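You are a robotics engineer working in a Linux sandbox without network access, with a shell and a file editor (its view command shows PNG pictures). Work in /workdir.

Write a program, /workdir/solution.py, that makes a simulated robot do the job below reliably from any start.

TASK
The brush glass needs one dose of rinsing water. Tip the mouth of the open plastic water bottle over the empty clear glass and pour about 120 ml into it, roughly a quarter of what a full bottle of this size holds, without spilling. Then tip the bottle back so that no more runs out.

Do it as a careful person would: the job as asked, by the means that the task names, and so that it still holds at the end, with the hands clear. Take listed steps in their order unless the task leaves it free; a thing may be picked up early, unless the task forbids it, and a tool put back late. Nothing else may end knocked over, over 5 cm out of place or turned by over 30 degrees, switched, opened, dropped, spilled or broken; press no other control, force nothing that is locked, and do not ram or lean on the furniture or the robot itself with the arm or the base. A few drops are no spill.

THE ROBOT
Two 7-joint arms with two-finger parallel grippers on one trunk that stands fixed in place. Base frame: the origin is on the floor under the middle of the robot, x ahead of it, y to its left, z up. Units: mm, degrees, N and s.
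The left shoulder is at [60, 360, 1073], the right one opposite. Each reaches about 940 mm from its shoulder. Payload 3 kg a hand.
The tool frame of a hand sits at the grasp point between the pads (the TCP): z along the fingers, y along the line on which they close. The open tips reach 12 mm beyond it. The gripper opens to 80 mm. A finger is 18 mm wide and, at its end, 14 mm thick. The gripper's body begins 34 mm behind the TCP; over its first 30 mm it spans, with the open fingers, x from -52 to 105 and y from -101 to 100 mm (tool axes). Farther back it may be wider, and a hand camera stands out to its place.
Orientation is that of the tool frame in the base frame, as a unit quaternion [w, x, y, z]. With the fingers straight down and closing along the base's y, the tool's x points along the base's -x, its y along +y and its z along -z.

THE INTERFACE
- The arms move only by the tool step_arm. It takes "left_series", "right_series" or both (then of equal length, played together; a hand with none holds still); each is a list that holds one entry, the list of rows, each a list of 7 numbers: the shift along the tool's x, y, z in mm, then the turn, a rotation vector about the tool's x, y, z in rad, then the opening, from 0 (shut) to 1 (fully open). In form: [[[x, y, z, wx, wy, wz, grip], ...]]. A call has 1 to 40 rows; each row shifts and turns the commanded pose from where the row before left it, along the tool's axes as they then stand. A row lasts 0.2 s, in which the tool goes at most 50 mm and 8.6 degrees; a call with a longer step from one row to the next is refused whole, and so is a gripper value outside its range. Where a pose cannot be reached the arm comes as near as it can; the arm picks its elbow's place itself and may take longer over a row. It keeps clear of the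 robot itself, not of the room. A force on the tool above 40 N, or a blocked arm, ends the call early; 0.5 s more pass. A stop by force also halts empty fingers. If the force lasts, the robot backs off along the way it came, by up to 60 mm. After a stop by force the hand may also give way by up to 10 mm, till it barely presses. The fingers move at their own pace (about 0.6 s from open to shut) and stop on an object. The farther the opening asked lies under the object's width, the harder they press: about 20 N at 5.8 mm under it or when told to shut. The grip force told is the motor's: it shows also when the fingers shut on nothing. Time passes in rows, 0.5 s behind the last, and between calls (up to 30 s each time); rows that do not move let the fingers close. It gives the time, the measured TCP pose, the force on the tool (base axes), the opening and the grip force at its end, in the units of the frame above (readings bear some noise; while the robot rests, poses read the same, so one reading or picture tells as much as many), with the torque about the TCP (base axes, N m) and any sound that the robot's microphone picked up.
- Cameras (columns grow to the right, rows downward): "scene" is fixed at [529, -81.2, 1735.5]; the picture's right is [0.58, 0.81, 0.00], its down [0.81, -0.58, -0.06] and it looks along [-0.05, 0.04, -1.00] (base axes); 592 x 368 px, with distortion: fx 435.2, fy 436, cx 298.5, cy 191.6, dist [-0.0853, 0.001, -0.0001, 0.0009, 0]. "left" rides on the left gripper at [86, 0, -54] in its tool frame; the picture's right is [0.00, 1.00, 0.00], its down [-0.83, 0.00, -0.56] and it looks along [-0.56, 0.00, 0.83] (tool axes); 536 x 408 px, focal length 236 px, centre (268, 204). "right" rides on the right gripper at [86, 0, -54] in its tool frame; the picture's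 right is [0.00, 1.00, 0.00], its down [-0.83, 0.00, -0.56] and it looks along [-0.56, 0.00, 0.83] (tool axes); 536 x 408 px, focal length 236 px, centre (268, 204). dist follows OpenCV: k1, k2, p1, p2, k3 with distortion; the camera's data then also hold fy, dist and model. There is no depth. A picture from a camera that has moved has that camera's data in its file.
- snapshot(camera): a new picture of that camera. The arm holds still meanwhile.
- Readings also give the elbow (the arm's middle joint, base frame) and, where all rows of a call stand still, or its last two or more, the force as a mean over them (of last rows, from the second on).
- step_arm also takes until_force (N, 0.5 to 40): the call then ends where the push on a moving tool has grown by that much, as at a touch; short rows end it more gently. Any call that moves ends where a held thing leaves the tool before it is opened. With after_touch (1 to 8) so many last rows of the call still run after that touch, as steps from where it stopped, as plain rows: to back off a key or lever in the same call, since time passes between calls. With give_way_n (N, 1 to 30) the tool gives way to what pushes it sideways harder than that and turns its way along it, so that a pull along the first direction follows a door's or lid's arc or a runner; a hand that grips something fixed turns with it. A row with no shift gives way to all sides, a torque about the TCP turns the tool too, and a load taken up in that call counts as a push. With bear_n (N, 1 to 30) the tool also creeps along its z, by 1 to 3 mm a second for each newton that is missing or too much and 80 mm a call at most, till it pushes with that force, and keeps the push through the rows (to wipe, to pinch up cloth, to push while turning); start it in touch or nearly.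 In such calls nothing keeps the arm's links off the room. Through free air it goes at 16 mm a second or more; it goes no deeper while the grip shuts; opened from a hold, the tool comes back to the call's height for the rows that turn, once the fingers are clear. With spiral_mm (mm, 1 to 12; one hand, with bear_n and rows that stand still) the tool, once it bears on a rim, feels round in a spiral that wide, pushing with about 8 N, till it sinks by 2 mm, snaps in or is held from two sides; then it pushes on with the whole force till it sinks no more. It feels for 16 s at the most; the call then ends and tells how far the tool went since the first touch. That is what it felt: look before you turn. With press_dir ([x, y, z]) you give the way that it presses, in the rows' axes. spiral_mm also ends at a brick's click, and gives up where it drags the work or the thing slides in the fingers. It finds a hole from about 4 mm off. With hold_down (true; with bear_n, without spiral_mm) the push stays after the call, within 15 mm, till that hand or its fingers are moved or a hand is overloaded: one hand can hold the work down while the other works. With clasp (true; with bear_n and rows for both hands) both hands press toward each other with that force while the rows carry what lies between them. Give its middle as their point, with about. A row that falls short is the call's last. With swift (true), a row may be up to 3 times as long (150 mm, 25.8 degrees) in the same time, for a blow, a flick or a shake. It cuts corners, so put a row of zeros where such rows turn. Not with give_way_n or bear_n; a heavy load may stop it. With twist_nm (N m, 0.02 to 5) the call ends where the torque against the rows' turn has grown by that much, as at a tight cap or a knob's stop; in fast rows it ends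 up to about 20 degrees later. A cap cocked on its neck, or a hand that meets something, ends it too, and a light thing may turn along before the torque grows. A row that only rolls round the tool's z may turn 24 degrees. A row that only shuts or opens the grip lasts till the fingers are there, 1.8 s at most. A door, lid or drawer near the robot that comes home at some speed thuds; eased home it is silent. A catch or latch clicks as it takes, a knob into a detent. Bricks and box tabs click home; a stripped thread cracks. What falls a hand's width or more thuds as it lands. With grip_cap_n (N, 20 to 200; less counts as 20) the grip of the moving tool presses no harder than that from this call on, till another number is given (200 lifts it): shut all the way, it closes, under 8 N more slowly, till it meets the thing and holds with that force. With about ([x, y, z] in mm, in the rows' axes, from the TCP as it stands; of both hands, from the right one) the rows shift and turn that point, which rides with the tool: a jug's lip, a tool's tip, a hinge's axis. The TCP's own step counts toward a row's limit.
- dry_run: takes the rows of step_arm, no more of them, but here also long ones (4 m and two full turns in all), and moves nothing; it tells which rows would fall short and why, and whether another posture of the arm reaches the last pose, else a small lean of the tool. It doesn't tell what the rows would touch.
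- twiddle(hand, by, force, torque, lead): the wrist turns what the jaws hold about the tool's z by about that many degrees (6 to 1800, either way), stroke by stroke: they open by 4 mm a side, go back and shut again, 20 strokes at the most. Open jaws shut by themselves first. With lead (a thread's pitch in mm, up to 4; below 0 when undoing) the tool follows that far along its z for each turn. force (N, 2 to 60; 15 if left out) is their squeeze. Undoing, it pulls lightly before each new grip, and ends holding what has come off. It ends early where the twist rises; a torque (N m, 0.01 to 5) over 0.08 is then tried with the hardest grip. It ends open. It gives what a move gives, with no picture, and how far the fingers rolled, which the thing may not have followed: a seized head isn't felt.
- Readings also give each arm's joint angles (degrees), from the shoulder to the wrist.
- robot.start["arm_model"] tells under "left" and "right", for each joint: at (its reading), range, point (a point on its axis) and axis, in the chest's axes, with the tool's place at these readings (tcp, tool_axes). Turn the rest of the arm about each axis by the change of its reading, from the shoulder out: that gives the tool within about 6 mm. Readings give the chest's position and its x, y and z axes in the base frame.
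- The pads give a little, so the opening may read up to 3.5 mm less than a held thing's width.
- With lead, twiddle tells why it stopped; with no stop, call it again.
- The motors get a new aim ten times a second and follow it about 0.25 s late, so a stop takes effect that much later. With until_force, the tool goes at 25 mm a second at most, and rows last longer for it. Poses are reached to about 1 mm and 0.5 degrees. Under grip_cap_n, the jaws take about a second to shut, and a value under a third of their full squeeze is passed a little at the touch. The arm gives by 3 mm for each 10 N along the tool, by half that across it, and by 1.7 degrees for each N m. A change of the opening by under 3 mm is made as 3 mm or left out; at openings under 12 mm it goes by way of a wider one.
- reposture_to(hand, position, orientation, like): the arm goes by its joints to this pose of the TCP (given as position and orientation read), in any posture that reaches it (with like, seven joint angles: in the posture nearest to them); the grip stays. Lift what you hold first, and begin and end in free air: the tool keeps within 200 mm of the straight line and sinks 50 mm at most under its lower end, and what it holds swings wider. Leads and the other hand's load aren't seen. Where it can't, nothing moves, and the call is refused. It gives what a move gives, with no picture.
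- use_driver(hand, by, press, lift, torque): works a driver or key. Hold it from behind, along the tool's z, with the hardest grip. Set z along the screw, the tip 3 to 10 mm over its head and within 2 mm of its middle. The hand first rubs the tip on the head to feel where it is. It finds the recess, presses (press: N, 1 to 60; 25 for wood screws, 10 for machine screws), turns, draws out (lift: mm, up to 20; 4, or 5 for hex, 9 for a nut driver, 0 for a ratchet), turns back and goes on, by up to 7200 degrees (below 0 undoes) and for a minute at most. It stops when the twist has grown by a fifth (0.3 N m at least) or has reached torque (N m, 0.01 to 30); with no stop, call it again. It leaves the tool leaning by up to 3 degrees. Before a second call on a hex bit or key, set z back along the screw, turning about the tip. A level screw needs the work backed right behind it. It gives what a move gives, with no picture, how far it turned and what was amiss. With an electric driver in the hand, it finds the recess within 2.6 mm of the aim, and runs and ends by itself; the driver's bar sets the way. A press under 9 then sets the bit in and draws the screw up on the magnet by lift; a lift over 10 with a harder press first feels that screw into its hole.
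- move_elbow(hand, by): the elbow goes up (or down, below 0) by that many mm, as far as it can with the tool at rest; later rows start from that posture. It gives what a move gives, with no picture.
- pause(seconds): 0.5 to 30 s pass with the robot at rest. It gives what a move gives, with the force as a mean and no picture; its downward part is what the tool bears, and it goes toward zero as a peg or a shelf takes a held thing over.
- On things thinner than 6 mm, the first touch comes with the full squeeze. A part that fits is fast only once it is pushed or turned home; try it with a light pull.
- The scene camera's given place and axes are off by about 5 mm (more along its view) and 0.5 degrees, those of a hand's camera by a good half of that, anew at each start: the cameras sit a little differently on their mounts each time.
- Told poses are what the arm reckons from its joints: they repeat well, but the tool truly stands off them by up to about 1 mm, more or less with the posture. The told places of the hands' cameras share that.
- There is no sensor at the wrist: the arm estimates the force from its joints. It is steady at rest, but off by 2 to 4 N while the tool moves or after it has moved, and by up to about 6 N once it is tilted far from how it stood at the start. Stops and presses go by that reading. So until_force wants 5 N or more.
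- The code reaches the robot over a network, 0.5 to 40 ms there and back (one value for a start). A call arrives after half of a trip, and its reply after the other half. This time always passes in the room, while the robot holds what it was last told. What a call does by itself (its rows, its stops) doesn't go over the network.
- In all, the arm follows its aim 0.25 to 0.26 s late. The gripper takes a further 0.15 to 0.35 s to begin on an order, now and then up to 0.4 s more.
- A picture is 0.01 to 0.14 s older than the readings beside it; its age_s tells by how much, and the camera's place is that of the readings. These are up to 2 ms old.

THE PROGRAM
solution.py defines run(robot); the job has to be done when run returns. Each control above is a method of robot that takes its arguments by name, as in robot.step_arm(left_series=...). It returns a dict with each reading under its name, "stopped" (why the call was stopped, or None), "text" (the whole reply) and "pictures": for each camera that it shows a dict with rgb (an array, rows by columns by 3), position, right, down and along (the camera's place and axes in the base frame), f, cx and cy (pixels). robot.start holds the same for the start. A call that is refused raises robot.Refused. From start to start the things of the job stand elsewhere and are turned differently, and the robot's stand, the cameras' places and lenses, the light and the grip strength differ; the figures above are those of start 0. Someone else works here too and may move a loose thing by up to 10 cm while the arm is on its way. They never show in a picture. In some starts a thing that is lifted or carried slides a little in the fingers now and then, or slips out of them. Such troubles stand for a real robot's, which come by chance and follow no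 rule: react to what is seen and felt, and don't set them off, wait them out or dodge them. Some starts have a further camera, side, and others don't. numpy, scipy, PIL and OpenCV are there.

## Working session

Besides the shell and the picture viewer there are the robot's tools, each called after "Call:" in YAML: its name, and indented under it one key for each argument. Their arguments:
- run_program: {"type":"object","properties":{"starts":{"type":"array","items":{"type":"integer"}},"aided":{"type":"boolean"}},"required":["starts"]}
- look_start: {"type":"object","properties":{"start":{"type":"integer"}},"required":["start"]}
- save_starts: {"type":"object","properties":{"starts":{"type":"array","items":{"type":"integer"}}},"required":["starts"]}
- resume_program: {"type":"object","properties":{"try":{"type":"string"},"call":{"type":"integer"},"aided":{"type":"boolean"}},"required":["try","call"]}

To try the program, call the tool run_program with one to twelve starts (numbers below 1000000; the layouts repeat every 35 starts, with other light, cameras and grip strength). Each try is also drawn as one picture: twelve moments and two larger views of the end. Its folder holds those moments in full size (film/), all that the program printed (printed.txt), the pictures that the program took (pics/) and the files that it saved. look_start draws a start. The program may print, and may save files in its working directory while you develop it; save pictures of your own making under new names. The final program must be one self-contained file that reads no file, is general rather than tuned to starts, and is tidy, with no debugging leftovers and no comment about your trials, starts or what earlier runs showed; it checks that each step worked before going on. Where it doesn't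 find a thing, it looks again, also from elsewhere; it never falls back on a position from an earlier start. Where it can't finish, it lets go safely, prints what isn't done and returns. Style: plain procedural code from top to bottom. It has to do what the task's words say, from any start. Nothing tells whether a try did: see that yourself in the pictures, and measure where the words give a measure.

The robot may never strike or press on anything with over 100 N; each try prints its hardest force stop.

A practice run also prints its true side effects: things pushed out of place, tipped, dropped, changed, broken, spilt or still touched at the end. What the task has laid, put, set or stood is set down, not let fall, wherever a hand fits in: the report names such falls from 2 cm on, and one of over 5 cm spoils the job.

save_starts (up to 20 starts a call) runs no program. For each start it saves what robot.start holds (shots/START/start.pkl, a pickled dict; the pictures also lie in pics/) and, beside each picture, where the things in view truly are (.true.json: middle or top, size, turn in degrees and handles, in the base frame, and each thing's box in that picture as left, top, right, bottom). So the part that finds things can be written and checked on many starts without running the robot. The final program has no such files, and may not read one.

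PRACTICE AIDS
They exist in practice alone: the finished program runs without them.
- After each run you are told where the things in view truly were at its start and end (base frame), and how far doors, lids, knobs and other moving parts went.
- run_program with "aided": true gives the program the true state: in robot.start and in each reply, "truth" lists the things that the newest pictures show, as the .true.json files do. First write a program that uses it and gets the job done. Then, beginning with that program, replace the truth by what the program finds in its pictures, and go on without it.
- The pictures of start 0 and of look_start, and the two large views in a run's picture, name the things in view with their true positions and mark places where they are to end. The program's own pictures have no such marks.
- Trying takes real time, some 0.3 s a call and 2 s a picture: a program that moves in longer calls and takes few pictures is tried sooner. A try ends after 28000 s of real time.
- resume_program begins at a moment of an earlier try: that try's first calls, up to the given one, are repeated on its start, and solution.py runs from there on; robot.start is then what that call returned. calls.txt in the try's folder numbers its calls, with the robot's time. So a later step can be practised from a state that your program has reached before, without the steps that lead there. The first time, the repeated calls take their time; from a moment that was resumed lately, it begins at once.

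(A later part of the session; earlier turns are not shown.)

View /workdir/viz/s.png

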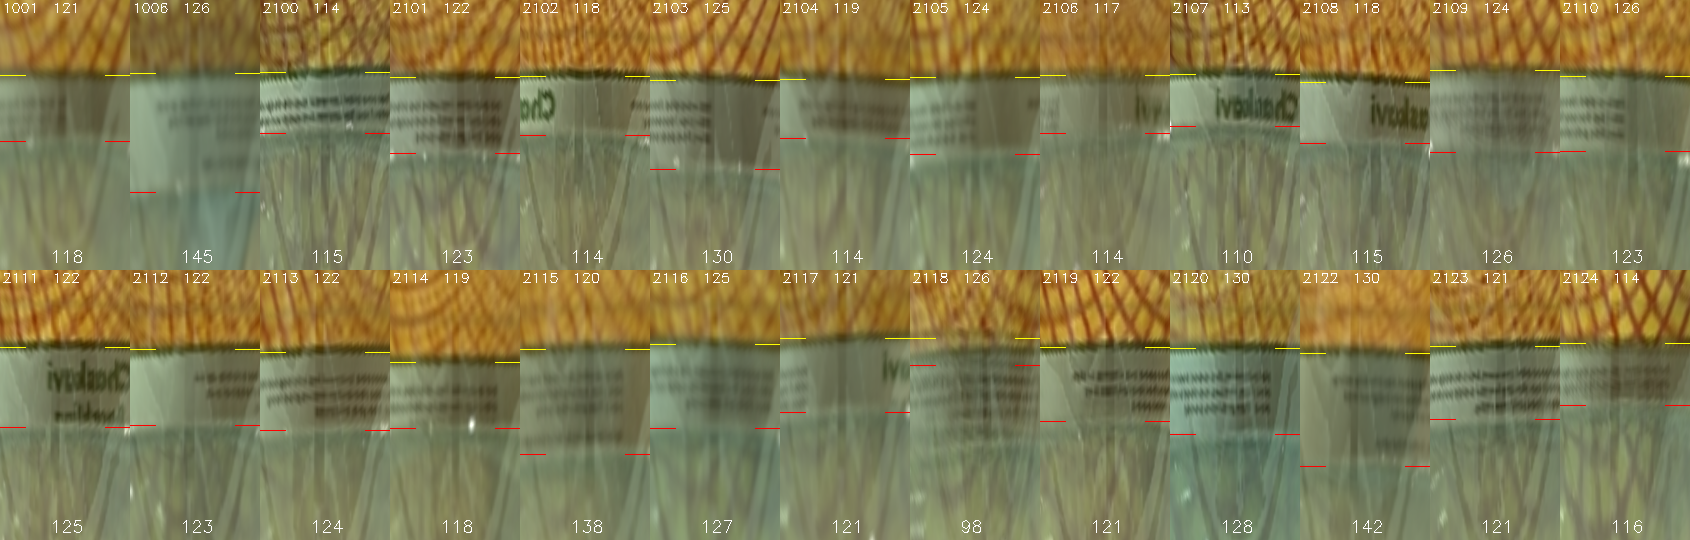

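```bash
cd /workdir && ls && wc -l src/*.py && cat build.sh && cat src/a_head.py src/b_geom.py
```

```text
build.sh
crops.py
dose.py
ds.py
feat0.py
kin.py
left.py
lib0.py
mont.py
pics
pics.py
pl.py
rep.py
runs
shots
show.py
showlog.py
solution.py
src
start0
summ.py
t_all.py
t_avg.py
t_cloth.py
t_det.py
t_disc.py
t_edge.py
t_fin.py
t_fin2.py
t_gl.py
t_gl2.py
t_gl3.py
t_gl4.py
t_gl5.py
t_gl6.py
t_gl7.py
t_gl8.py
t_gl9.py
t_gone.py
t_gone2.py
t_gone3.py
t_grey.py
t_grey2.py
t_left.py
t_lev.py
t_mount.py
t_pad.py
t_pad2.py
t_pad3.py
t_plan.py
t_plan2.py
t_pourv.py
t_ring.py
t_ring2.py
t_ring3.py
t_ringv.py
t_sweep.py
t_v1.py
vis0.py
viz
   66 src/a_head.py
  235 src/b_geom.py
  206 src/c_see.py
   66 src/d_move.py
  270 src/e_run.py
   80 src/x_collect.py
   38 src/z_dev.py
  961 total
#!/bin/bash
cd /workdir; cat src/a_head.py src/b_geom.py src/c_see.py src/d_move.py src/e_run.py "$@" > solution.py && python3 -c "import ast;ast.parse(open('solution.py').read())"
"""Pour one dose of water from the open bottle into the brush glass.

The right hand takes the bottle from the side and tips it over the glass. The
tilt is worked out from the bottle's shape and its fill; the left hand's camera
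watches the level in the glass and corrects it. Lengths are in mm, angles in
degrees and volumes in ml, all in the base frame unless noted.
"""
import cv2
import numpy as np
from scipy.spatial import cKDTree
from scipy.spatial.transform import Rotation

DOSE = 120.0
TABLE_Z = 760.0
UP = np.array([0.0, 0.0, 1.0])
WORK_MIDDLE, REACH = np.array([700.0, -80.0]), 1020.0

# Shapes, as (height, radius) from the foot up.
BOTTLE_OUTSIDE = np.array([(0, 29), (6, 32), (128, 32), (142, 30), (190, 14), (213, 13)], float)
BOTTLE_INSIDE = np.array([(1, 28), (6, 31.4), (128, 31.4), (142, 29.4), (190, 13), (195, 11), (213, 11)])
BOTTLE_BODY = np.array([(0, 29), (6, 32), (128, 32), (140, 30.3)])
BOTTLE_HEIGHT, MOUTH_RADIUS, LABEL_TOP = 213.0, 11.0, 113.0
RING_HEIGHT, RING_RADIUS, RING_WIDTH = 201.0, 15.4, 4.0
GLASS_OUTSIDE = np.array([(0, 35.5), (92, 39.3)])
GLASS_INSIDE = np.array([(10.8, 33.5), (92, 37.3)])
GLASS_HEIGHT, GLASS_RADIUS = 92.0, 40.0

GRIP_HEIGHTS = 118.0, 122.0     # of the TCP over the bottle's foot; the higher one passes over the glass
GRIP_SHORT = 4.0        # the TCP stays this far before the bottle's axis, which keeps the palm off it
GRIP_FORCE = 40.0
FAR_BACK, NEAR_BACK, LOOK_HEIGHT = 140.0, 55.0, 165.0
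SAFE_Z = TABLE_Z + 320.0
OVER_TILT = 66.0
ENOUGH_ROOM = 10.0
HELD_BACK = 17.0        # what stays in the tipped bottle beyond what lies under its lip

# Where the left and the right camera look at the table from, one pair for each attempt, and what they aim at.
SURVEY_PLACES = np.array([[(450, 360, 1270), (500, -260, 1230)], [(540, 250, 1240), (420, -340, 1260)],
                          [(400, 220, 1270), (580, -380, 1230)]], float)
SURVEY_TARGETS = np.array([(720, 20, TABLE_Z), (720, -20, TABLE_Z)])

# The hand camera in the tool frame: its place, and its right, down and along axes as columns.
CAMERA_PLACE = np.array([86.0, 0.0, -54.0])
CAMERA_AXES = np.array([[0, 1, 0], [-0.8275, 0, -0.5615], [-0.5615, 0, 0.8275]]).T

# The line in the tool frame along which an open finger meets its pad.
PAD_EDGE = np.array([(9.5, 50, 9.5), (9.2, 50, -5), (-10, 50, -4.6)])

# Boxes round the hand in the tool frame: fingers, body, connector, camera and wrist.
HAND_BOXES = [((-11, -62, -34), (11, 62, 12)), ((-21, -102, -105), (21, 102, -34)), ((-32, -45, -105), (32, 45, -34)),
              ((-53, -22, -86), (0, 22, -46)), ((30, -18, -100), (108, 18, -34)),
              ((-50, -50, -270), (50, 50, -105)), ((-35, -88, -145), (35, 0, -105))]
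HAND_POINTS = np.vstack([np.stack(np.meshgrid(*[np.linspace(a, b, int((b - a) / 22) + 2)
                                                for a, b in zip(*box)]), -1).reshape(-1, 3)
                         for box in HAND_BOXES])


class Trouble(Exception):
    """A step didn't work; the text says which."""


def require(fact, otherwise):
    if not fact:
        raise Trouble(otherwise)


# ---------------------------------------------------------------- geometry

def heading(angle):
    return np.array([np.cos(np.radians(angle)), np.sin(np.radians(angle)), 0.0])


def bearing(vector):
    return np.degrees(np.arctan2(vector[1], vector[0]))


def turn(axis, angle):
    cross = np.array([[0, -axis[2], axis[1]], [axis[2], 0, -axis[0]], [-axis[1], axis[0], 0]])
    return np.eye(3) + np.sin(np.radians(angle)) * cross + (1 - np.cos(np.radians(angle))) * cross @ cross


def rotation_vector(matrix):
    return Rotation.from_matrix(matrix).as_rotvec()


def on_table(xy, height=0.0):
    return np.array([xy[0], xy[1], TABLE_Z + height])


def level_hand(yaw):
    """Tool axes with level fingers that point along yaw, the camera on top."""
    return np.column_stack([UP, heading(yaw - 90), heading(yaw)])


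def camera_pose(place, target, roll):
    """Tool pose that puts the camera at place, aimed at target; roll 0 has it under the hand, 90 on its left."""
    along = (target - place) / np.linalg.norm(target - place)
    right = turn(along, roll) @ heading(bearing(along) + 90)
    axes = np.column_stack([right, np.cross(along, right), along]) @ CAMERA_AXES.T
    axes = Rotation.from_matrix(axes).as_matrix()
    return place - axes @ CAMERA_PLACE, axes


def between(poses, stride, swing):
    """Poses along straight lines through the given ones, at most stride mm and swing degrees apart."""
    steps = []
    for (p0, r0), (p1, r1) in zip(poses, poses[1:]):
        twist = rotation_vector(r0.T @ r1)
        count = int(max(np.linalg.norm(p1 - p0) / stride, np.degrees(np.linalg.norm(twist)) / swing)) + 1
        for part in np.arange(1, count + 1) / count:
            steps.append((p0 + (p1 - p0) * part, r0 @ Rotation.from_rotvec(twist * part).as_matrix()))
    return steps


def cloth_margin(cloth, places):
    """How far inside the cloth's edges each of the places lies."""
    sides = cloth[[1, 3]] - cloth[0]
    lengths = np.linalg.norm(sides, axis=1)
    along = (places - cloth[0]) @ sides.T / lengths
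    return np.minimum(along, lengths - along).min(-1)


def bottle_volume(level):
    """What the upright bottle holds when filled to level."""
    heights = np.linspace(BOTTLE_INSIDE[0, 0], level, 200)
    return np.pi * np.mean(np.interp(heights, *BOTTLE_INSIDE.T) ** 2) * (level - heights[0]) / 1000


def glass_volume(level):
    heights = np.linspace(GLASS_INSIDE[0, 0], level, 50)
    return np.pi * np.mean(np.interp(heights, *GLASS_INSIDE.T) ** 2) * (level - heights[0]) / 1000


def tilt_that_keeps(volume):
    """The tilt at which the bottle keeps just this volume under its lip."""
    tilts = np.arange(30.0, 101.0)
    heights = np.arange(BOTTLE_INSIDE[0, 0] + 0.5, BOTTLE_HEIGHT)
    radii = np.interp(heights, *BOTTLE_INSIDE.T)
    shore = MOUTH_RADIUS - (BOTTLE_HEIGHT - heights) / np.tan(np.radians(tilts))[:, None]
    angle = np.arccos(np.clip(shore / radii, -1, 1))
    kept = (radii ** 2 * (angle - np.sin(angle) * np.cos(angle))).sum(1) / 1000
    return float(np.interp(volume, kept[::-1], tilts[::-1]))


# ---------------------------------------------------------------- planning

def arm_at(arm, angles):
    """TCP, tool axes, and each joint's point and axis at these joint angles."""
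    rot, shift, points, axes = np.eye(3), np.zeros(3), [], []
    for point, axis, change in zip(arm["point"], arm["axis"], angles - arm["at"]):
        points.append(rot @ point + shift)
        axes.append(rot @ axis)
        step = turn(axis, change)
        shift = shift + rot @ (point - step @ point)
        rot = rot @ step
    return rot @ arm["tcp"] + shift, rot @ arm["tool_axes"].T, np.array(points), np.array(axes)


def solve_arm(arm, pose, angles):
    """Joint angles near the given ones that reach pose, or None."""
    for _ in range(40):
        tcp, rot, points, axes = arm_at(arm, angles)
        error = np.r_[(pose[0] - tcp) / 300, rotation_vector(pose[1] @ rot.T)]
        if np.linalg.norm(error) < 2e-3:
            return angles
        jacobian = np.vstack([np.cross(axes, tcp - points).T / 300, axes.T])
        change = np.degrees(jacobian.T @ np.linalg.solve(jacobian @ jacobian.T + 1e-3 * np.eye(6), error))
        angles = np.clip(angles + change * min(1, 25 / np.abs(change).max()), *arm["range"].T)
    return None


def joint_room(arm, poses, angles):
    """Least distance of a joint from its stop, or of the elbow from stretched, along the poses."""
    room = np.inf
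    for pose in poses:
        angles = solve_arm(arm, pose, angles)
        if angles is None:
            return -np.inf
        room = min(room, (angles - arm["range"][:, 0]).min(), (arm["range"][:, 1] - angles).min(), angles[3] - 30)
    return room


def placed(points, poses):
    """Where points that ride with the tool are at each of these poses."""
    return np.vstack([points @ rot.T + tcp for tcp, rot in poses])


def clearance(points, poses, glass):
    """Least distance of points that ride with the tool from the glass and the table."""
    points = placed(points, poses)
    aside = np.linalg.norm(points[:, :2] - glass, axis=1) - GLASS_RADIUS
    heights = points[:, 2] - TABLE_Z
    return min(np.maximum(aside, heights - GLASS_HEIGHT).min(), heights.min())


def bottle_points(foot):
    """The held bottle's surface in the tool frame, with its foot at this point of that frame."""
    heights, angles = np.meshgrid(np.linspace(0, BOTTLE_HEIGHT, 15), np.radians(np.arange(0, 360, 30)))
    radii = np.interp(heights, *BOTTLE_OUTSIDE.T)
    return foot + np.stack([heights, radii * np.cos(angles), radii * np.sin(angles)], -1).reshape(-1, 3)


def approach_poses(bottle, yaw, height):
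    """From high over the table down to the grip: over, far look, before the descent, near look, grip."""
    stations = ((FAR_BACK, SAFE_Z - TABLE_Z), (FAR_BACK, LOOK_HEIGHT), (NEAR_BACK, LOOK_HEIGHT),
                (NEAR_BACK, height), (0, height))
    return [(on_table(bottle, z) - heading(yaw) * (GRIP_SHORT + back), level_hand(yaw)) for back, z in stations]


def pour_pose(glass, pour, foot, tilt):
    """Tool pose with the bottle tipped by tilt toward pour["toward"].

    The bottle first leans over beside the glass, so that the hand swings down clear of it.
    From the tilt pour["over"] on, its lip is over the glass, as low as the hand's room over the table allows.
    """
    forward, inward = heading(pour["toward"]), heading(pour["toward"] + 90)
    rot = turn(inward, tilt) @ level_hand(pour["toward"] + 90)
    neck = BOTTLE_HEIGHT + foot[0]
    lean, stages = np.radians(max(tilt, pour["over"])), np.array([0, 0.68, 1]) * pour["over"]
    behind = neck * np.sin(lean) + MOUTH_RADIUS * np.cos(lean) + np.interp(tilt, stages, [50, 50, 8])
    lip_above = neck * np.cos(lean) - MOUTH_RADIUS * np.sin(lean)
    tcp = on_table(glass, GLASS_HEIGHT + 26 - lip_above) - forward * behind - inward * 4 - rot @ [0, foot[1], foot[2]]
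    lowest = (np.vstack([HAND_POINTS, bottle_points(foot)]) @ rot[2]).min()
    tcp[2] = max(tcp[2], TABLE_Z + np.interp(tilt, stages, [pour["lift"], 20, 14]) - lowest)
    return tcp, rot


def carry_poses(start, glass, pour, foot):
    """From the lifted pose start to upright beside the glass, by way of a point farther behind it."""
    tcp, rot = pour_pose(glass, pour, foot, 0)
    return [start, (tcp - heading(pour["toward"]) * pour["detour"], rot), (tcp, rot)]


def plan_pour(arm, angles, grip, glass, foot, cloth):
    """The way to the glass and the direction of the pour that leave enough room, at best over the cloth, and that room."""
    points = np.vstack([HAND_POINTS, bottle_points(foot)])
    outward = bearing(glass - arm["point"][0, :2])
    best = None, -np.inf
    for lift, detour in ((24, 0), (24, 60), (44, 0), (44, 60)):
        for offset in (48, 55, 62, 70, 78):
            pour = {"toward": outward - offset, "lift": lift, "detour": detour, "over": OVER_TILT}
            way = between(carry_poses((grip[0] + UP * lift, grip[1]), glass, pour, foot), 30, 10)
            on_cloth = cloth_margin(cloth, placed(foot, way)[:, :2]).min() > 0
            way += [pour_pose(glass, pour, foot, tilt) for tilt in range(8, 89, 10)]
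            room = min(clearance(points, way, glass), np.inf if on_cloth else 0.7 * ENOUGH_ROOM)
            if room > best[1]:
                room = min(room, joint_room(arm, way[::-2][::-1], angles))
            if room > best[1]:
                best = pour, room
            if room >= ENOUGH_ROOM:
                return best
    return best


def plan_grip(arm, bottle, glass, cloth):
    """The fingers' yaw and height, and the arm's posture over the bottle, that leave room for the whole job."""
    outward = bearing(bottle - arm["point"][0, :2])
    choices = []
    for height in GRIP_HEIGHTS:
        for offset in (30, 40, 20, 50, 10, 60, 0, 75, -10):
            way = approach_poses(bottle, outward + offset, height)
            gap = clearance(HAND_POINTS, between(way, 25, 10), glass)
            for swivel in (35, 20, 55, 75) if gap > 3 else ():
                seed = np.array([outward - swivel, 35 + swivel / 2, swivel, 100, 125, 50, 0])
                angles = solve_arm(arm, way[-1], seed)
                if angles is not None and angles[4] > 0:
                    room = min(joint_room(arm, way[::-1], angles), gap, 20) - 0.01 * len(choices)
                    choices.append((room, {"yaw": outward + offset, "height": height}, way, angles))
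    best = None, 3
    for room, grip, way, angles in sorted(choices, key=lambda choice: -choice[0])[:10]:
        if room <= best[1] or best[1] >= ENOUGH_ROOM:
            break
        foot = np.array([-grip["height"], 0, GRIP_SHORT])
        room = min(room, plan_pour(arm, angles, way[-1], glass, foot, cloth)[1])
        if room > best[1]:
            for pose in way[::-1]:
                angles = solve_arm(arm, pose, angles)
            best = dict(grip, posture=angles), room
    return best[0]


def plan_watch(arm, angles, glass, pour, foot):
    """Poses of the left hand, high and low, from which its camera sees the glass past the bottle, and its posture."""
    points = np.vstack([HAND_POINTS, bottle_points(foot)])
    busy = cKDTree(placed(points, [pour_pose(glass, pour, foot, tilt) for tilt in range(0, 91, 15)]))
    views = [(distance, aside) for distance in range(300, 640, 40) for aside in (44, 36, 28, 20)]
    for distance, aside in sorted(views, key=lambda view: view[0] - 10 * view[1]):
        stand = on_table(glass) - heading(pour["toward"] - aside) * distance
        for roll in (0, 45, 80):
            low = camera_pose(stand + UP * (45 + 0.58 * distance), on_table(glass, 70), roll)
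            high = camera_pose(stand + UP * 420, on_table(glass, 160), roll)
            high = high[0] + UP * max(0, SAFE_Z - placed(HAND_POINTS, [high])[:, 2].min()), high[1]
            hand = placed(HAND_POINTS, [low])
            if hand[:, 2].min() < TABLE_Z + 100 or busy.query(hand)[0].min() < 55:
                continue
            posture = solve_arm(arm, high, angles)
            if posture is not None and joint_room(arm, between([high, low], 80, 20), posture) > 6:
                return {"high": high, "low": low, "posture": posture}
    return None
```

```bash
cd /workdir && cat src/c_see.py
```

```text
# ---------------------------------------------------------------- seeing

def greyness(rgb):
    """How much less saturated than the table cloth each pixel is: 0 on the cloth, 0.1 through glass, 0.4 on water."""
    light = cv2.GaussianBlur((rgb.astype(np.float32) / 255) ** 2.2, (0, 0), 1.2)
    red, green, blue = cv2.split(255 * light ** (1 / 2.2))
    pale, hue = blue / (0.5 * red + 0.5 * green + 4), (green + 2) / (red + 2)
    cloth = (hue > 0.3) & (hue < 0.9) & (pale < 0.5) & (red > 35)
    if cloth.sum() < 1000:
        return np.ones_like(pale)
    chosen = cloth
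    for _ in range(4):
        excess = pale - np.polyval(np.polyfit(hue[chosen][::5], pale[chosen][::5], 1), hue)
        chosen = cloth & (np.abs(excess) < 4 * np.median(np.abs(excess[chosen])))
    return excess.astype(np.float32)


def project(picture, points):
    """Pixel columns and rows of base frame points."""
    rays = points - picture["position"]
    depth = np.maximum(rays @ picture["along"], 1)
    x, y = rays @ picture["right"] / depth, rays @ picture["down"] / depth
    if "dist" in picture:
        k1, k2, p1, p2, k3 = picture["dist"]
        square = np.minimum(x * x + y * y, 2)
        scale = 1 + square * (k1 + square * (k2 + square * k3))
        x, y = (x * scale + 2 * p1 * x * y + p2 * (square + 2 * x * x),
                y * scale + 2 * p2 * x * y + p1 * (square + 2 * y * y))
    return np.stack([picture["f"] * x + picture["cx"], picture.get("fy", picture["f"]) * y + picture["cy"]], -1) - 0.5


def sample(image, pixels):
    """The image's values at a table of pixels; NaN beyond its border."""
    return cv2.remap(image, pixels.astype(np.float32), None, cv2.INTER_LINEAR, borderValue=(np.nan,) * 4)


def grid(centre, span, step):
    """Points step apart, up to span from centre along each axis, as rows."""
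    axes = [np.arange(-reach, reach + step / 2, step) for reach in np.broadcast_to(span, len(centre))]
    return centre + np.stack(np.meshgrid(*axes), -1).reshape(-1, len(centre))


def normals(pixels):
    along = np.gradient(pixels, axis=1)
    return along[..., ::-1] * [-1, 1] / (np.linalg.norm(along, axis=2, keepdims=True) + 1e-9)


def contrast(image, pixels, outward):
    """For each row of pixels, by how much the image is higher just inside them than just outside."""
    return np.nan_to_num(sample(image, pixels - outward) - sample(image, pixels + outward)).mean(1)


def circles(picture, places, heights, radii, angles):
    """Pixels of points round upright axes at these places; angle 0 is the side away from the camera."""
    away = places - picture["position"][:2]
    angles = np.radians(angles) + np.arctan2(away[:, 1:], away[:, :1])
    points = places[:, :1] + radii * np.cos(angles), places[:, 1:] + radii * np.sin(angles), TABLE_Z + heights
    return project(picture, np.stack(np.broadcast_arrays(*points), -1))


def silhouette(picture, places, shape):
    """Pixels round an upright round thing at each of these places."""
    heights = np.linspace(shape[0, 0], shape[-1, 0], 14)
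    radii = np.interp(heights, *shape.T)
    reach = radii + np.gradient(radii, heights) * (picture["position"][2] - TABLE_Z - heights)
    distances = np.linalg.norm(places - picture["position"][:2], axis=1, keepdims=True)
    graze = np.degrees(np.arccos(np.clip(-reach / (distances + 1), -0.9, 0.9)))
    arc = np.linspace(-1, 1, 16)[1:-1]
    angles = np.hstack([180 + (180 - graze[:, :1]) * arc, -graze, graze[:, -1:] * arc, graze[:, ::-1]])
    order = np.r_[[0] * 14, 0:14, [13] * 14, 13:-1:-1]
    return circles(picture, places, heights[order], radii[order], angles)


def core_greyness(picture, places, name):
    """Greyness at points that the thing surely covers: its label, or the thick foot of the glass."""
    height = 85.0 if name == "bottle" else 8.0
    radii = np.resize([27.0, 18.0, 27.0, 9.0], 24)
    return sample(picture["grey"], circles(picture, places, height, radii, np.arange(0, 360, 15)))


def shape_score(picture, places, name):
    """For each place, up to 1: how well the thing's silhouette there parts grey from cloth."""
    pixels = silhouette(picture, places, BOTTLE_BODY if name == "bottle" else GLASS_OUTSIDE)
    score = contrast(np.tanh(picture["grey"] / 0.1), pixels, 2.5 * normals(pixels))
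    core = core_greyness(picture, places, name)
    amiss = 1 - core / 0.2 if name == "bottle" else np.maximum(1 - core / 0.08, (core - 0.4) / 0.15)
    return score - 0.5 * np.nan_to_num(np.clip(amiss, 0, 1)).mean(1)


def line_score(picture, places):
    """For each place: how dark the lines are that a glass there shows at its rim and round its floor."""
    light = np.log(cv2.GaussianBlur(picture["rgb"][..., 0].astype(np.float32), (0, 0), 0.7) + 10)
    score = 0
    for height, radius, span in ((GLASS_HEIGHT - 0.5, 38.3, 177), (9.3, 33.0, 80)):
        pixels = circles(picture, places, height, radius, np.linspace(-span, span, span // 3))
        aside = 2 * normals(pixels)
        dark = (sample(light, pixels + aside) + sample(light, pixels - aside)) / 2 - sample(light, pixels)
        score = score + np.nan_to_num(np.clip(dark, -0.3, 0.3)).mean(1)
    return score


def fit(pictures, guess, name):
    """The thing's place near guess, each picture fitted by itself, and how well the pictures show it there."""
    fits, scores, weights = [], [], []
    for picture in pictures:
        best = guess
        for span, step in ((15, 1.5), (1.5, 0.5)):
            places = grid(best, span, step)
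            score = shape_score(picture, places, name)
            if name == "glass":
                score = 0.6 * score + 2 * line_score(picture, places)
            best = places[np.argmax(score)]
        fits.append(best)
        scores.append(max(score.max(), 0.01))
        weights.append((scores[-1] / np.linalg.norm(on_table(best) - picture["position"])) ** 4)
    return np.average(fits, 0, weights), sum(scores)


def search(pictures, places, name):
    """The best fit among these places, and how well the pictures show the thing there."""
    score = sum(np.maximum(shape_score(picture, places, name), -0.2) for picture in pictures)
    fits = []
    for _ in range(5):
        peak = places[np.argmax(score)]
        fits.append(fit(pictures, peak, name))
        score[np.linalg.norm(places - peak, axis=1) < 30] = -np.inf
    return max(fits, key=lambda found: found[1])


def find_cloth(pictures):
    """The corners of the evenly checked cloth that all these pictures show on the table, or None."""
    cells = grid(WORK_MIDDLE, 600, 5).reshape(241, 241, 2)
    even = np.ones((241, 241), bool)
    for picture in pictures:
        pixels = project(picture, np.dstack([cells, np.full(even.shape, TABLE_Z)]))
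        colour = cv2.GaussianBlur(sample(cv2.blur(picture["rgb"].astype(np.float32), (3, 3)), pixels), (9, 9), 2)
        hue = colour[..., 1] / (colour[..., 0] + 1)
        even &= np.isfinite(hue) & (np.abs(cv2.GaussianBlur(sample(picture["grey"], pixels), (3, 3), 1)) < 0.07)
        if even.any():
            even &= np.abs(hue - np.median(hue[even])) < 0.1
    even = cv2.morphologyEx(even.astype(np.uint8), cv2.MORPH_OPEN, np.ones((9, 9))) > 0
    return cv2.boxPoints(cv2.minAreaRect(cells[even].astype(np.float32))) if even.sum() > 4000 else None


def hand_view(picture, seat):
    """A hand camera's picture with the camera's data in the tool frame."""
    right, down, along = CAMERA_AXES.T
    return dict(picture, position=CAMERA_PLACE + seat, right=right, down=down, along=along)


def camera_seat(pictures):
    """How far a hand camera sits off its nominal place, from where it shows the open fingers meet their dark pads."""
    light = sum(np.log(cv2.GaussianBlur(picture["rgb"][..., 1].astype(np.float32), (0, 0), 0.8) + 10)
                for picture in pictures)
    view, seat = hand_view(pictures[0], 0), np.zeros(3)
    edge = np.vstack([PAD_EDGE[1] + (end - PAD_EDGE[1]) * np.linspace(0.1, 0.85, 10)[:, None] for end in PAD_EDGE[::2]])
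    edge = np.vstack([edge, edge * [1, -1, 1]])
    outward = np.sign(edge) * [0, 0.6, 0]
    for span, step, darkness in ((9, 0.6, 1.6), (0.9, 0.1, 1)):
        seats = grid(seat, span, step)
        finger, pad = (sample(light, project(view, edge + side - seats[:, None])) for side in (outward, -outward))
        seat = seats[np.argmax((finger - darkness * pad).mean(1))]
    return seat


def find_ring(view, guess, span):
    """The middle of the yellow ring on the bottle's neck in the tool frame, within span of guess, or None."""
    red, green, blue = cv2.split(cv2.GaussianBlur(view["rgb"].astype(np.float32), (0, 0), 0.8))
    yellow = np.clip(((np.minimum(red, 1.1 * green) - blue) / (red + 15) - 0.3) / 0.35, 0, 1)
    arc, rise = np.linspace(-0.8, 0.8, 8), np.linspace(-0.6, 0.6, 6)
    heights = RING_WIDTH / 2 * np.r_[[-1] * 8, rise, [1] * 8, -rise]
    outward = np.repeat([[0, 1], [1, 0], [0, -1], [-1, 0]], [8, 6, 8, 6], 0)
    ring, scale = guess, view["f"] / (guess[2] - view["position"][2])
    for span, step, gap in ((span, 1.0, 1.3 * scale), ((1.2, 1.2, 4), 0.3, 0.5 * scale), ((0.3, 0.3, 1), 0.1, 2.5)):
        rings = grid(ring, span, step)
        back = view["position"] - rings
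        graze = np.arccos(RING_RADIUS / np.linalg.norm(back[:, 1:], axis=1, keepdims=True))
        angles = np.arctan2(back[:, 2:], back[:, 1:2]) + graze * np.r_[arc, [1] * 6, -arc, [-1] * 6]
        band = np.stack(np.broadcast_arrays(heights, RING_RADIUS * np.cos(angles), RING_RADIUS * np.sin(angles)), -1)
        score = contrast(cv2.GaussianBlur(yellow, (0, 0), gap / 2), project(view, rings[:, None] + band), gap * outward)
        ring = rings[np.argmax(score - 0.006 * np.linalg.norm((rings - guess)[:, 1:], axis=1))]
    return ring if score.max() > 0.33 else None


def bottle_level(view, ring):
    """The height over the held bottle's foot at which the far edge of the water shows, and how clearly."""
    levels = np.arange(LABEL_TOP - 5, 186, 0.25)[:, None]
    radii, angles = np.interp(levels, *BOTTLE_INSIDE.T), np.radians(np.linspace(25, 155, 40))
    shore = np.stack(np.broadcast_arrays(levels - RING_HEIGHT, radii * np.cos(angles), radii * np.sin(angles)), -1)
    pixels = project(view, ring + shore)
    score = contrast(np.clip(view["grey"], 0, 0.4), pixels, 3 * normals(pixels))
    return levels[np.argmax(score), 0], score.max()


def glass_level(picture, empty, glass):
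    """The height of the water in the glass, from the far edge of what has changed since it was empty, or None."""
    tints = [cv2.GaussianBlur(rgb.astype(np.float32), (0, 0), 0.8) + 4 for rgb in (picture["rgb"], empty["rgb"])]
    now, before = (tint / tint.sum(2, keepdims=True) for tint in tints)
    change = np.linalg.norm(now - before, axis=2)
    levels = np.arange(GLASS_INSIDE[0, 0] + 1, 85, 0.25)[:, None]
    pixels = circles(picture, glass[None], levels, np.interp(levels, *GLASS_INSIDE.T), np.linspace(-62, 62, 40))
    outward = normals(pixels)
    score = contrast(np.minimum(change / 0.04, 1), pixels + outward, 1.5 * outward)
    return levels[np.argmax(score), 0] if score.max() > 0.2 else None
```

```bash
cd /workdir && cat src/d_move.py src/e_run.py; cat src/z_dev.py
```

```text
# ---------------------------------------------------------------- moving

def read_arm(start, hand):
    arm = {name: np.array(value, float) for name, value in start["arm_model"][hand].items()}
    arm["point"] += start["chest position"]
    arm["tcp"] += start["chest position"]
    arm["axis"] /= np.linalg.norm(arm["axis"], axis=1)[:, None]
    return arm


def tool_pose(job, hand):
    w, x, y, z = job["reply"][hand + "_orientation"]
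    return np.array(job["reply"][hand + "_position"], float), Rotation.from_quat([x, y, z, w]).as_matrix()


def joint_angles(job, hand):
    return np.array(job["reply"][hand + "_joint angles"], float)


def miss(job, hand, pose):
    """How far the hand is from pose, in mm; a degree counts as 2 mm."""
    tcp, rot = tool_pose(job, hand)
    return max(np.linalg.norm(tcp - pose[0]), 2 * np.degrees(np.linalg.norm(rotation_vector(rot.T @ pose[1]))))


def play(job, hand, steps, **options):
    """Run one row for each pose. True if the hand ends at the last one."""
    rows, (tcp, rot) = [], job["aim"][hand]
    for next_tcp, next_rot in steps:
        rows.append(np.r_[rot.T @ (next_tcp - tcp), rotation_vector(rot.T @ next_rot), job["opening"][hand]].tolist())
        tcp, rot = next_tcp, next_rot
    for first in range(0, len(rows), 40):
        job["reply"] = job["robot"].step_arm(**{hand + "_series": [rows[first:first + 40]]}, **options)
        if job["reply"]["stopped"]:
            break
    arrived = not job["reply"]["stopped"] and miss(job, hand, steps[-1]) < 4
    job["aim"][hand] = steps[-1] if arrived else tool_pose(job, hand)
    return arrived


def move(job, hand, poses, stride=40, swing=7, **options):
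    """Go in straight lines through the poses. True if the hand ends at the last one."""
    return play(job, hand, between([job["aim"][hand]] + poses, stride, swing), **options)


def reposture(job, hand, pose, posture):
    """Go by the joints to a pose in free air, in the posture nearest to the given one."""
    x, y, z, w = Rotation.from_matrix(pose[1]).as_quat().tolist()
    try:
        job["reply"] = job["robot"].reposture_to(hand=hand, position=pose[0].tolist(), orientation=[w, x, y, z],
                                                 like=posture.tolist())
    except job["robot"].Refused:
        return False
    job["aim"][hand] = tool_pose(job, hand)
    return miss(job, hand, pose) < 10


def set_fingers(job, opening):
    job["opening"]["right"] = opening
    play(job, "right", [job["aim"]["right"]] * 2, grip_cap_n=GRIP_FORCE)


def wait(job, seconds):
    job["reply"] = job["robot"].pause(seconds=seconds)




def look(job, camera):
    """A new picture with its greyness; a hand camera's place allows for how it sits on its mount."""
    picture = job["robot"].snapshot(camera=camera)["pictures"][camera]
    picture = {key: np.array(value) if isinstance(value, (list, tuple)) else value for key, value in picture.items()}
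    picture["grey"] = greyness(picture["rgb"])
    if camera != "scene":
        if camera not in job["seat"]:
            job["seat"][camera] = camera_seat([job["robot"].start["pictures"][camera], picture])
        picture["position"] = picture["position"] + tool_pose(job, camera)[1] @ job["seat"][camera]
    return picture


# ---------------------------------------------------------------- checking

def beside_bottle(job, places):
    return places[np.linalg.norm(places - job["bottle"], axis=1) > 70]


def see_again(job, name, pictures):
    """The thing's place in these pictures, or None if they don't show it. Raises Trouble if it has been moved."""
    places = grid(job[name], 108, 6)
    places = places[np.linalg.norm(places - job[name], axis=1) < 110]
    place, score = search(pictures, beside_bottle(job, places) if name == "glass" else places, name)
    if np.linalg.norm(place - job[name]) < 25:
        return place if score > 0.35 else None
    if score > max(0.45, fit(pictures, job[name], name)[1]) + 0.15 * len(pictures):
        job[name] = place
        raise Trouble("the %s has been moved" % name)
    return None


def locate(job, name, picture):
    """Take the thing's place from a picture that has to show it."""
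    place = see_again(job, name, [picture])
    require(place is not None, "the %s isn't seen where it stood" % name)
    job[name] = place


def ring_before_hand(job, span):
    """Take the standing bottle's place from its neck ring, which has to show within span of where it's expected."""
    tcp, rot = tool_pose(job, "right")
    view = hand_view(look(job, "right"), job["seat"]["right"])
    ring = find_ring(view, rot.T @ (on_table(job["bottle"], RING_HEIGHT) - tcp), (4, span, span))
    require(ring is not None, "the bottle's neck isn't seen before the hand")
    job["bottle"] = (tcp + rot @ ring)[:2]


def tilt_now(job):
    return np.degrees(np.arccos(np.clip(job["aim"]["right"][1][2, 0], -1, 1)))


def gauge(job):
    """See how far down the bottle sits in the fingers, and how full it is. False if its neck isn't seen there."""
    view = hand_view(look(job, "right"), job["seat"]["right"])
    ring = find_ring(view, job["foot"] + [RING_HEIGHT - 12, 0, 0], (18, 3, 3))
    if ring is None:
        return False
    job["foot"][0] = ring[0] - RING_HEIGHT
    if tilt_now(job) < 2 and not job["poured"]:
        job["levels"].append(bottle_level(view, ring))
    return True


def check_hold(job, allowed):
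    """Raises Trouble unless the bottle is in the fingers and has slid down by no more than allowed."""
    require(gauge(job), "the bottle has slipped")
    require(-job["foot"][0] - job["height"] < allowed, "the bottle has slid in the fingers")


# ---------------------------------------------------------------- the steps

def survey(job, camera_places):
    """Find the cloth, the bottle and the glass with both hands' cameras and the scene camera."""
    for hand, place, target in zip(("left", "right"), camera_places, SURVEY_TARGETS):
        require(reposture(job, hand, camera_pose(place, target, 0), job["arm"][hand]["at"]),
                "the %s hand can't get to its view of the table" % hand)
    pictures = [look(job, camera) for camera in ("left", "right", "scene")]
    job["cloth"] = find_cloth(pictures[:2])
    require(job["cloth"] is not None, "the table cloth isn't found")
    places = grid(WORK_MIDDLE, 600, 6)
    in_reach = np.linalg.norm(places - job["arm"]["right"]["point"][0, :2], axis=1) < REACH
    places = places[in_reach & (cloth_margin(job["cloth"], places) > 0)]
    job["bottle"], score = search(pictures, places, "bottle")
    require(score > 0.9, "the bottle isn't found")
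    job["glass"], score = search(pictures, beside_bottle(job, places), "glass")
    require(score > 1.0, "the glass isn't found")


def take_bottle(job):
    """Come at the bottle from the side, looking at it and at the glass on the way, and grip it."""
    for _ in range(2):
        grip = plan_grip(job["arm"]["right"], job["bottle"], job["glass"], job["cloth"])
        require(grip, "there is no room to take the bottle")
        way = approach_poses(job["bottle"], grip["yaw"], grip["height"])
        require(reposture(job, "right", way[0], grip["posture"]), "the hand can't get over the bottle")
        picture = look(job, "right")
        locate(job, "bottle", picture)
    see_again(job, "glass", [picture, look(job, "left"), look(job, "scene")])

    require(move(job, "right", way[1:2]), "the way down to the bottle is blocked")
    picture = look(job, "right")
    locate(job, "bottle", picture)
    see_again(job, "glass", [picture, look(job, "left"), look(job, "scene")])

    for stations, stride, span in ((slice(2, 4), 30, 14), (slice(4, 5), 15, 8)):
        way = approach_poses(job["bottle"], grip["yaw"], grip["height"])
        require(move(job, "right", way[stations], stride), "the way to the bottle is blocked")
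        ring_before_hand(job, span)

    set_fingers(job, 0.0)
    job.update(holding=True, trail=[way[-1]], height=grip["height"], foot=np.array([-grip["height"], 0, GRIP_SHORT]))
    require(50 < job["reply"]["right_finger_gap"] < 68, "the fingers haven't closed on the bottle")
    check_hold(job, 6)


def carry_to(job, pose):
    """Take the upright bottle to pose, with its foot as high over the table as planned however it sits in the fingers."""
    tcp = on_table(pose[0], job["pour"]["lift"] - job["foot"][0])
    require(move(job, "right", [(tcp, pose[1])], 15, 5), "the bottle's way is blocked")
    job["bottle"] = (tcp + pose[1] @ job["foot"])[:2]


def bring_to_glass(job):
    """Carry the bottle low over the table, leg by leg, to beside the glass, and bring the left camera to watch."""
    home = job["trail"][0]
    job["pour"], room = plan_pour(job["arm"]["right"], joint_angles(job, "right"), home, job["glass"], job["foot"],
                                  job["cloth"])
    require(room > 0, "there is no room to pour")
    watch = plan_watch(job["arm"]["left"], joint_angles(job, "left"), job["glass"], job["pour"], job["foot"])
    require(watch and reposture(job, "left", watch["high"], watch["posture"]), "the left hand can't watch the glass")

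    carry_to(job, home)
    check_hold(job, 8)
    for pose in between(carry_poses(job["aim"]["right"], job["glass"], job["pour"], job["foot"]), 40, 15):
        see_again(job, "glass", [look(job, "left")])
        carry_to(job, pose)
        job["trail"].append(pose)
        check_hold(job, 20)

    job["left_up"] = watch["high"]
    require(move(job, "left", [watch["low"]]), "the left hand's way is blocked")
    locate(job, "glass", look(job, "left"))


def tip(job, tilt, pace):
    """Tip the bottle to this tilt, by pace degrees a row."""
    tilts = np.linspace(tilt_now(job), tilt, int(abs(tilt - tilt_now(job)) / pace) + 2)[1:]
    poses = [pour_pose(job["glass"], job["pour"], job["foot"], angle) for angle in tilts]
    require(move(job, "right", poses, 15), "the bottle can't be tipped")


def measure(job, empty, expected, sure):
    """What is in the glass: as seen, within the bounds that the bottle's tilt sets."""
    picture = look(job, "left")
    see_again(job, "glass", [picture])
    level = glass_level(picture, empty, job["glass"])
    seen = glass_volume(level) if level else expected if sure else 0
    job["poured"] = max(np.clip(seen, expected - 35 if sure else -np.inf, expected + 35), 1)
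    return job["poured"]


def pour_dose(job):
    """Tip the bottle over the glass in ever smaller portions till the glass holds the dose."""
    level, clarity = max(job["levels"], key=lambda reading: reading[1])
    sure = clarity > 0.1 and level > LABEL_TOP + 4
    fill = bottle_volume(max(level, LABEL_TOP + 4) if clarity > 0.1 else 175)
    job["pour"]["over"] = over = min(OVER_TILT, tilt_that_keeps(fill + 25))
    for tilt in np.linspace(0, over, 4)[1:]:
        tip(job, tilt, 3)
        check_hold(job, 20)
    empty = look(job, "left")
    locate(job, "glass", empty)

    kept = fill + 20
    tip(job, tilt_that_keeps(kept), 1)
    while True:
        kept -= np.clip(0.8 * (DOSE - job["poured"]), 4, 35)
        require(kept > 0, "the bottle is empty")
        tip(job, tilt_that_keeps(kept), 0.3)
        wait(job, 2.5)
        if measure(job, empty, fill - kept - HELD_BACK, sure) > DOSE - 2:
            tip(job, over, 2)
            wait(job, 1.5)
            if measure(job, empty, fill - kept - HELD_BACK, sure) > DOSE - 15:
                return
            tip(job, tilt_that_keeps(kept + 20), 1)
        gauge(job)
        require(job["reply"]["right_finger_gap"] > 40, "the bottle has slipped")


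def carry_back(job):
    """Take the upright bottle back along the way it came, for as long as it hangs in the fingers and the way is free."""
    while job["trail"] and gauge(job) and job["aim"]["right"][0][2] + job["foot"][0] > TABLE_Z + 3:
        pose = job["trail"].pop()
        if clearance(np.vstack([HAND_POINTS, bottle_points(job["foot"]) + [20, 0, 0]]), [pose], job["glass"]) < 0:
            return
        carry_to(job, pose)


def set_down(job):
    """Lower the bottle till it bears on the table, and open the fingers."""
    for _ in range(3):
        tcp, rot = job["aim"]["right"]
        touched = not move(job, "right", [(on_table(tcp, job["height"] - 6), rot)], 4, until_force=5)
        if not touched or not gauge(job) or job["aim"]["right"][0][2] + job["foot"][0] < TABLE_Z + 4:
            break
    set_fingers(job, 1.0)
    job["holding"] = False


def withdraw(job):
    """Take the open right hand up and back, clear of the bottle."""
    tcp, rot = job["aim"]["right"]
    if tcp[2] < SAFE_Z - 20:
        back = np.clip(FAR_BACK - (job["bottle"] - tcp[:2]) @ rot[:2, 2], 0, FAR_BACK)
        height = max(LOOK_HEIGHT, tcp[2] - TABLE_Z)
        stations = (min(back, 10), height), (back, height), (back, SAFE_Z - TABLE_Z)
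        move(job, "right", [(on_table(tcp - rot[:, 2] * away, z), rot) for away, z in stations], 20)
    return job["aim"]["right"][0][2] > SAFE_Z - 40


def clear_away(job):
    """From wherever the job stands: tip the bottle back, put it down and take both hands up. True if they are clear."""
    try:
        if job["holding"] and tilt_now(job) > 2:
            tip(job, min(tilt_now(job), job["pour"]["over"]), 2)
            tip(job, 0, 4)
        if job["left_up"]:
            move(job, "left", [job["left_up"]])
            job["left_up"] = None
        if job["holding"]:
            carry_back(job)
    except (Trouble, job["robot"].Refused) as trouble:
        print("While putting the bottle back:", trouble)
    if job["holding"]:
        move(job, "right", [(job["aim"]["right"][0], level_hand(bearing(job["aim"]["right"][1][:, 2])))])
        set_down(job)
    return withdraw(job)


def run(robot):
    job = {"robot": robot, "reply": robot.start, "opening": {"left": 1.0, "right": 1.0}, "seat": {},
           "holding": False, "left_up": None, "levels": [], "poured": 0}
    job["arm"] = {hand: read_arm(robot.start, hand) for hand in ("left", "right")}
    job["aim"] = {hand: tool_pose(job, hand) for hand in ("left", "right")}

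    for camera_places in [*SURVEY_PLACES] * 2:
        done = False
        try:
            survey(job, camera_places)
            take_bottle(job)
            bring_to_glass(job)
            pour_dose(job)
            done = True
        except (Trouble, robot.Refused) as trouble:
            print("Stopped:", trouble)
        clear = clear_away(job)
        if job["poured"] or not clear:
            break

    if not done:
        print("Not done: the glass holds about %.0f of %.0f ml." % (job["poured"], DOSE))
    elif not clear:
        print("Not done: the dose is poured, but the right hand isn't clear of the bottle.")
    elif fit([look(job, "right")], job["bottle"], "bottle")[1] < 0.3:
        print("Not sure: the dose is poured, but the bottle isn't seen standing.")
    else:
        print("Poured about %.0f ml and put the bottle down." % job["poured"])


# ---- development logging (not part of the final program)
import pickle as _pk, functools as _ft, traceback as _tb
np.set_printoptions(suppress=True, precision=1, linewidth=200)
_LOG, _OUT, _JOB = [], [], []
def _wrap(name):
    f = globals()[name]
    def g(*a, **k):
        job = a[0] if isinstance(a[0], dict) and 'robot' in a[0] else None
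        if job is not None and not _JOB: _JOB.append(job)
        try:
            r = f(*a, **k)
        except Exception as e:
            print('%6.1f' % _JOB[0]['reply']['clock'], name, 'RAISES', repr(e), file=_OUT[0], flush=True); raise
        j = _JOB[0]; t = '%6.1f' % j['reply']['clock']
        if name == 'look':
            _LOG.append(dict(tag=str(len(_LOG)) + ' ' + _tb.extract_stack()[-2].name, cam=a[1], pic={k: v for k, v in r.items() if k != 'grey'}, pose={h: tool_pose(j, h) for h in ('left', 'right')}, clock=j['reply']['clock'], seat=dict(j['seat']), glass=j.get('glass'), bottle=j.get('bottle')))
            return r
        extra = ''
        if name in ('move', 'reposture', 'set_fingers'):
            if r is not False and name != 'set_fingers': return r
            extra = '%s %s gap %s force %s at %s' % (a[1], j['reply']['stopped'], j['reply']['right_finger_gap'], j['reply']['right_grip_force'], j['reply']['right_position'])
        if name == 'gauge': extra = 'slide %.1f gap %s tilt %.1f' % (-j['foot'][0] - j['height'], j['reply']['right_finger_gap'], tilt_now(j))
        if name == 'measure': extra = 'expected %.0f tilt %.2f' % (a[2], tilt_now(j))
        if name == 'search': extra = a[2]
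        if name == 'plan_watch': r0, r = r, bool(r)
        print(t, '#%d' % (len(_LOG) - 1), name, r, extra, file=_OUT[0], flush=True)
        return r0 if name == 'plan_watch' else r
    globals()[name] = g
for _n in 'look move reposture set_fingers gauge measure search find_ring bottle_level glass_level plan_grip plan_watch survey take_bottle bring_to_glass pour_dose carry_back set_down withdraw'.split(): _wrap(_n)
_run = run
def run(robot):
    _OUT.append(open('log.txt', 'w'))
    try:
        _run(robot)
    finally:
        _pk.dump(_LOG, open('log.pkl', 'wb'))
```

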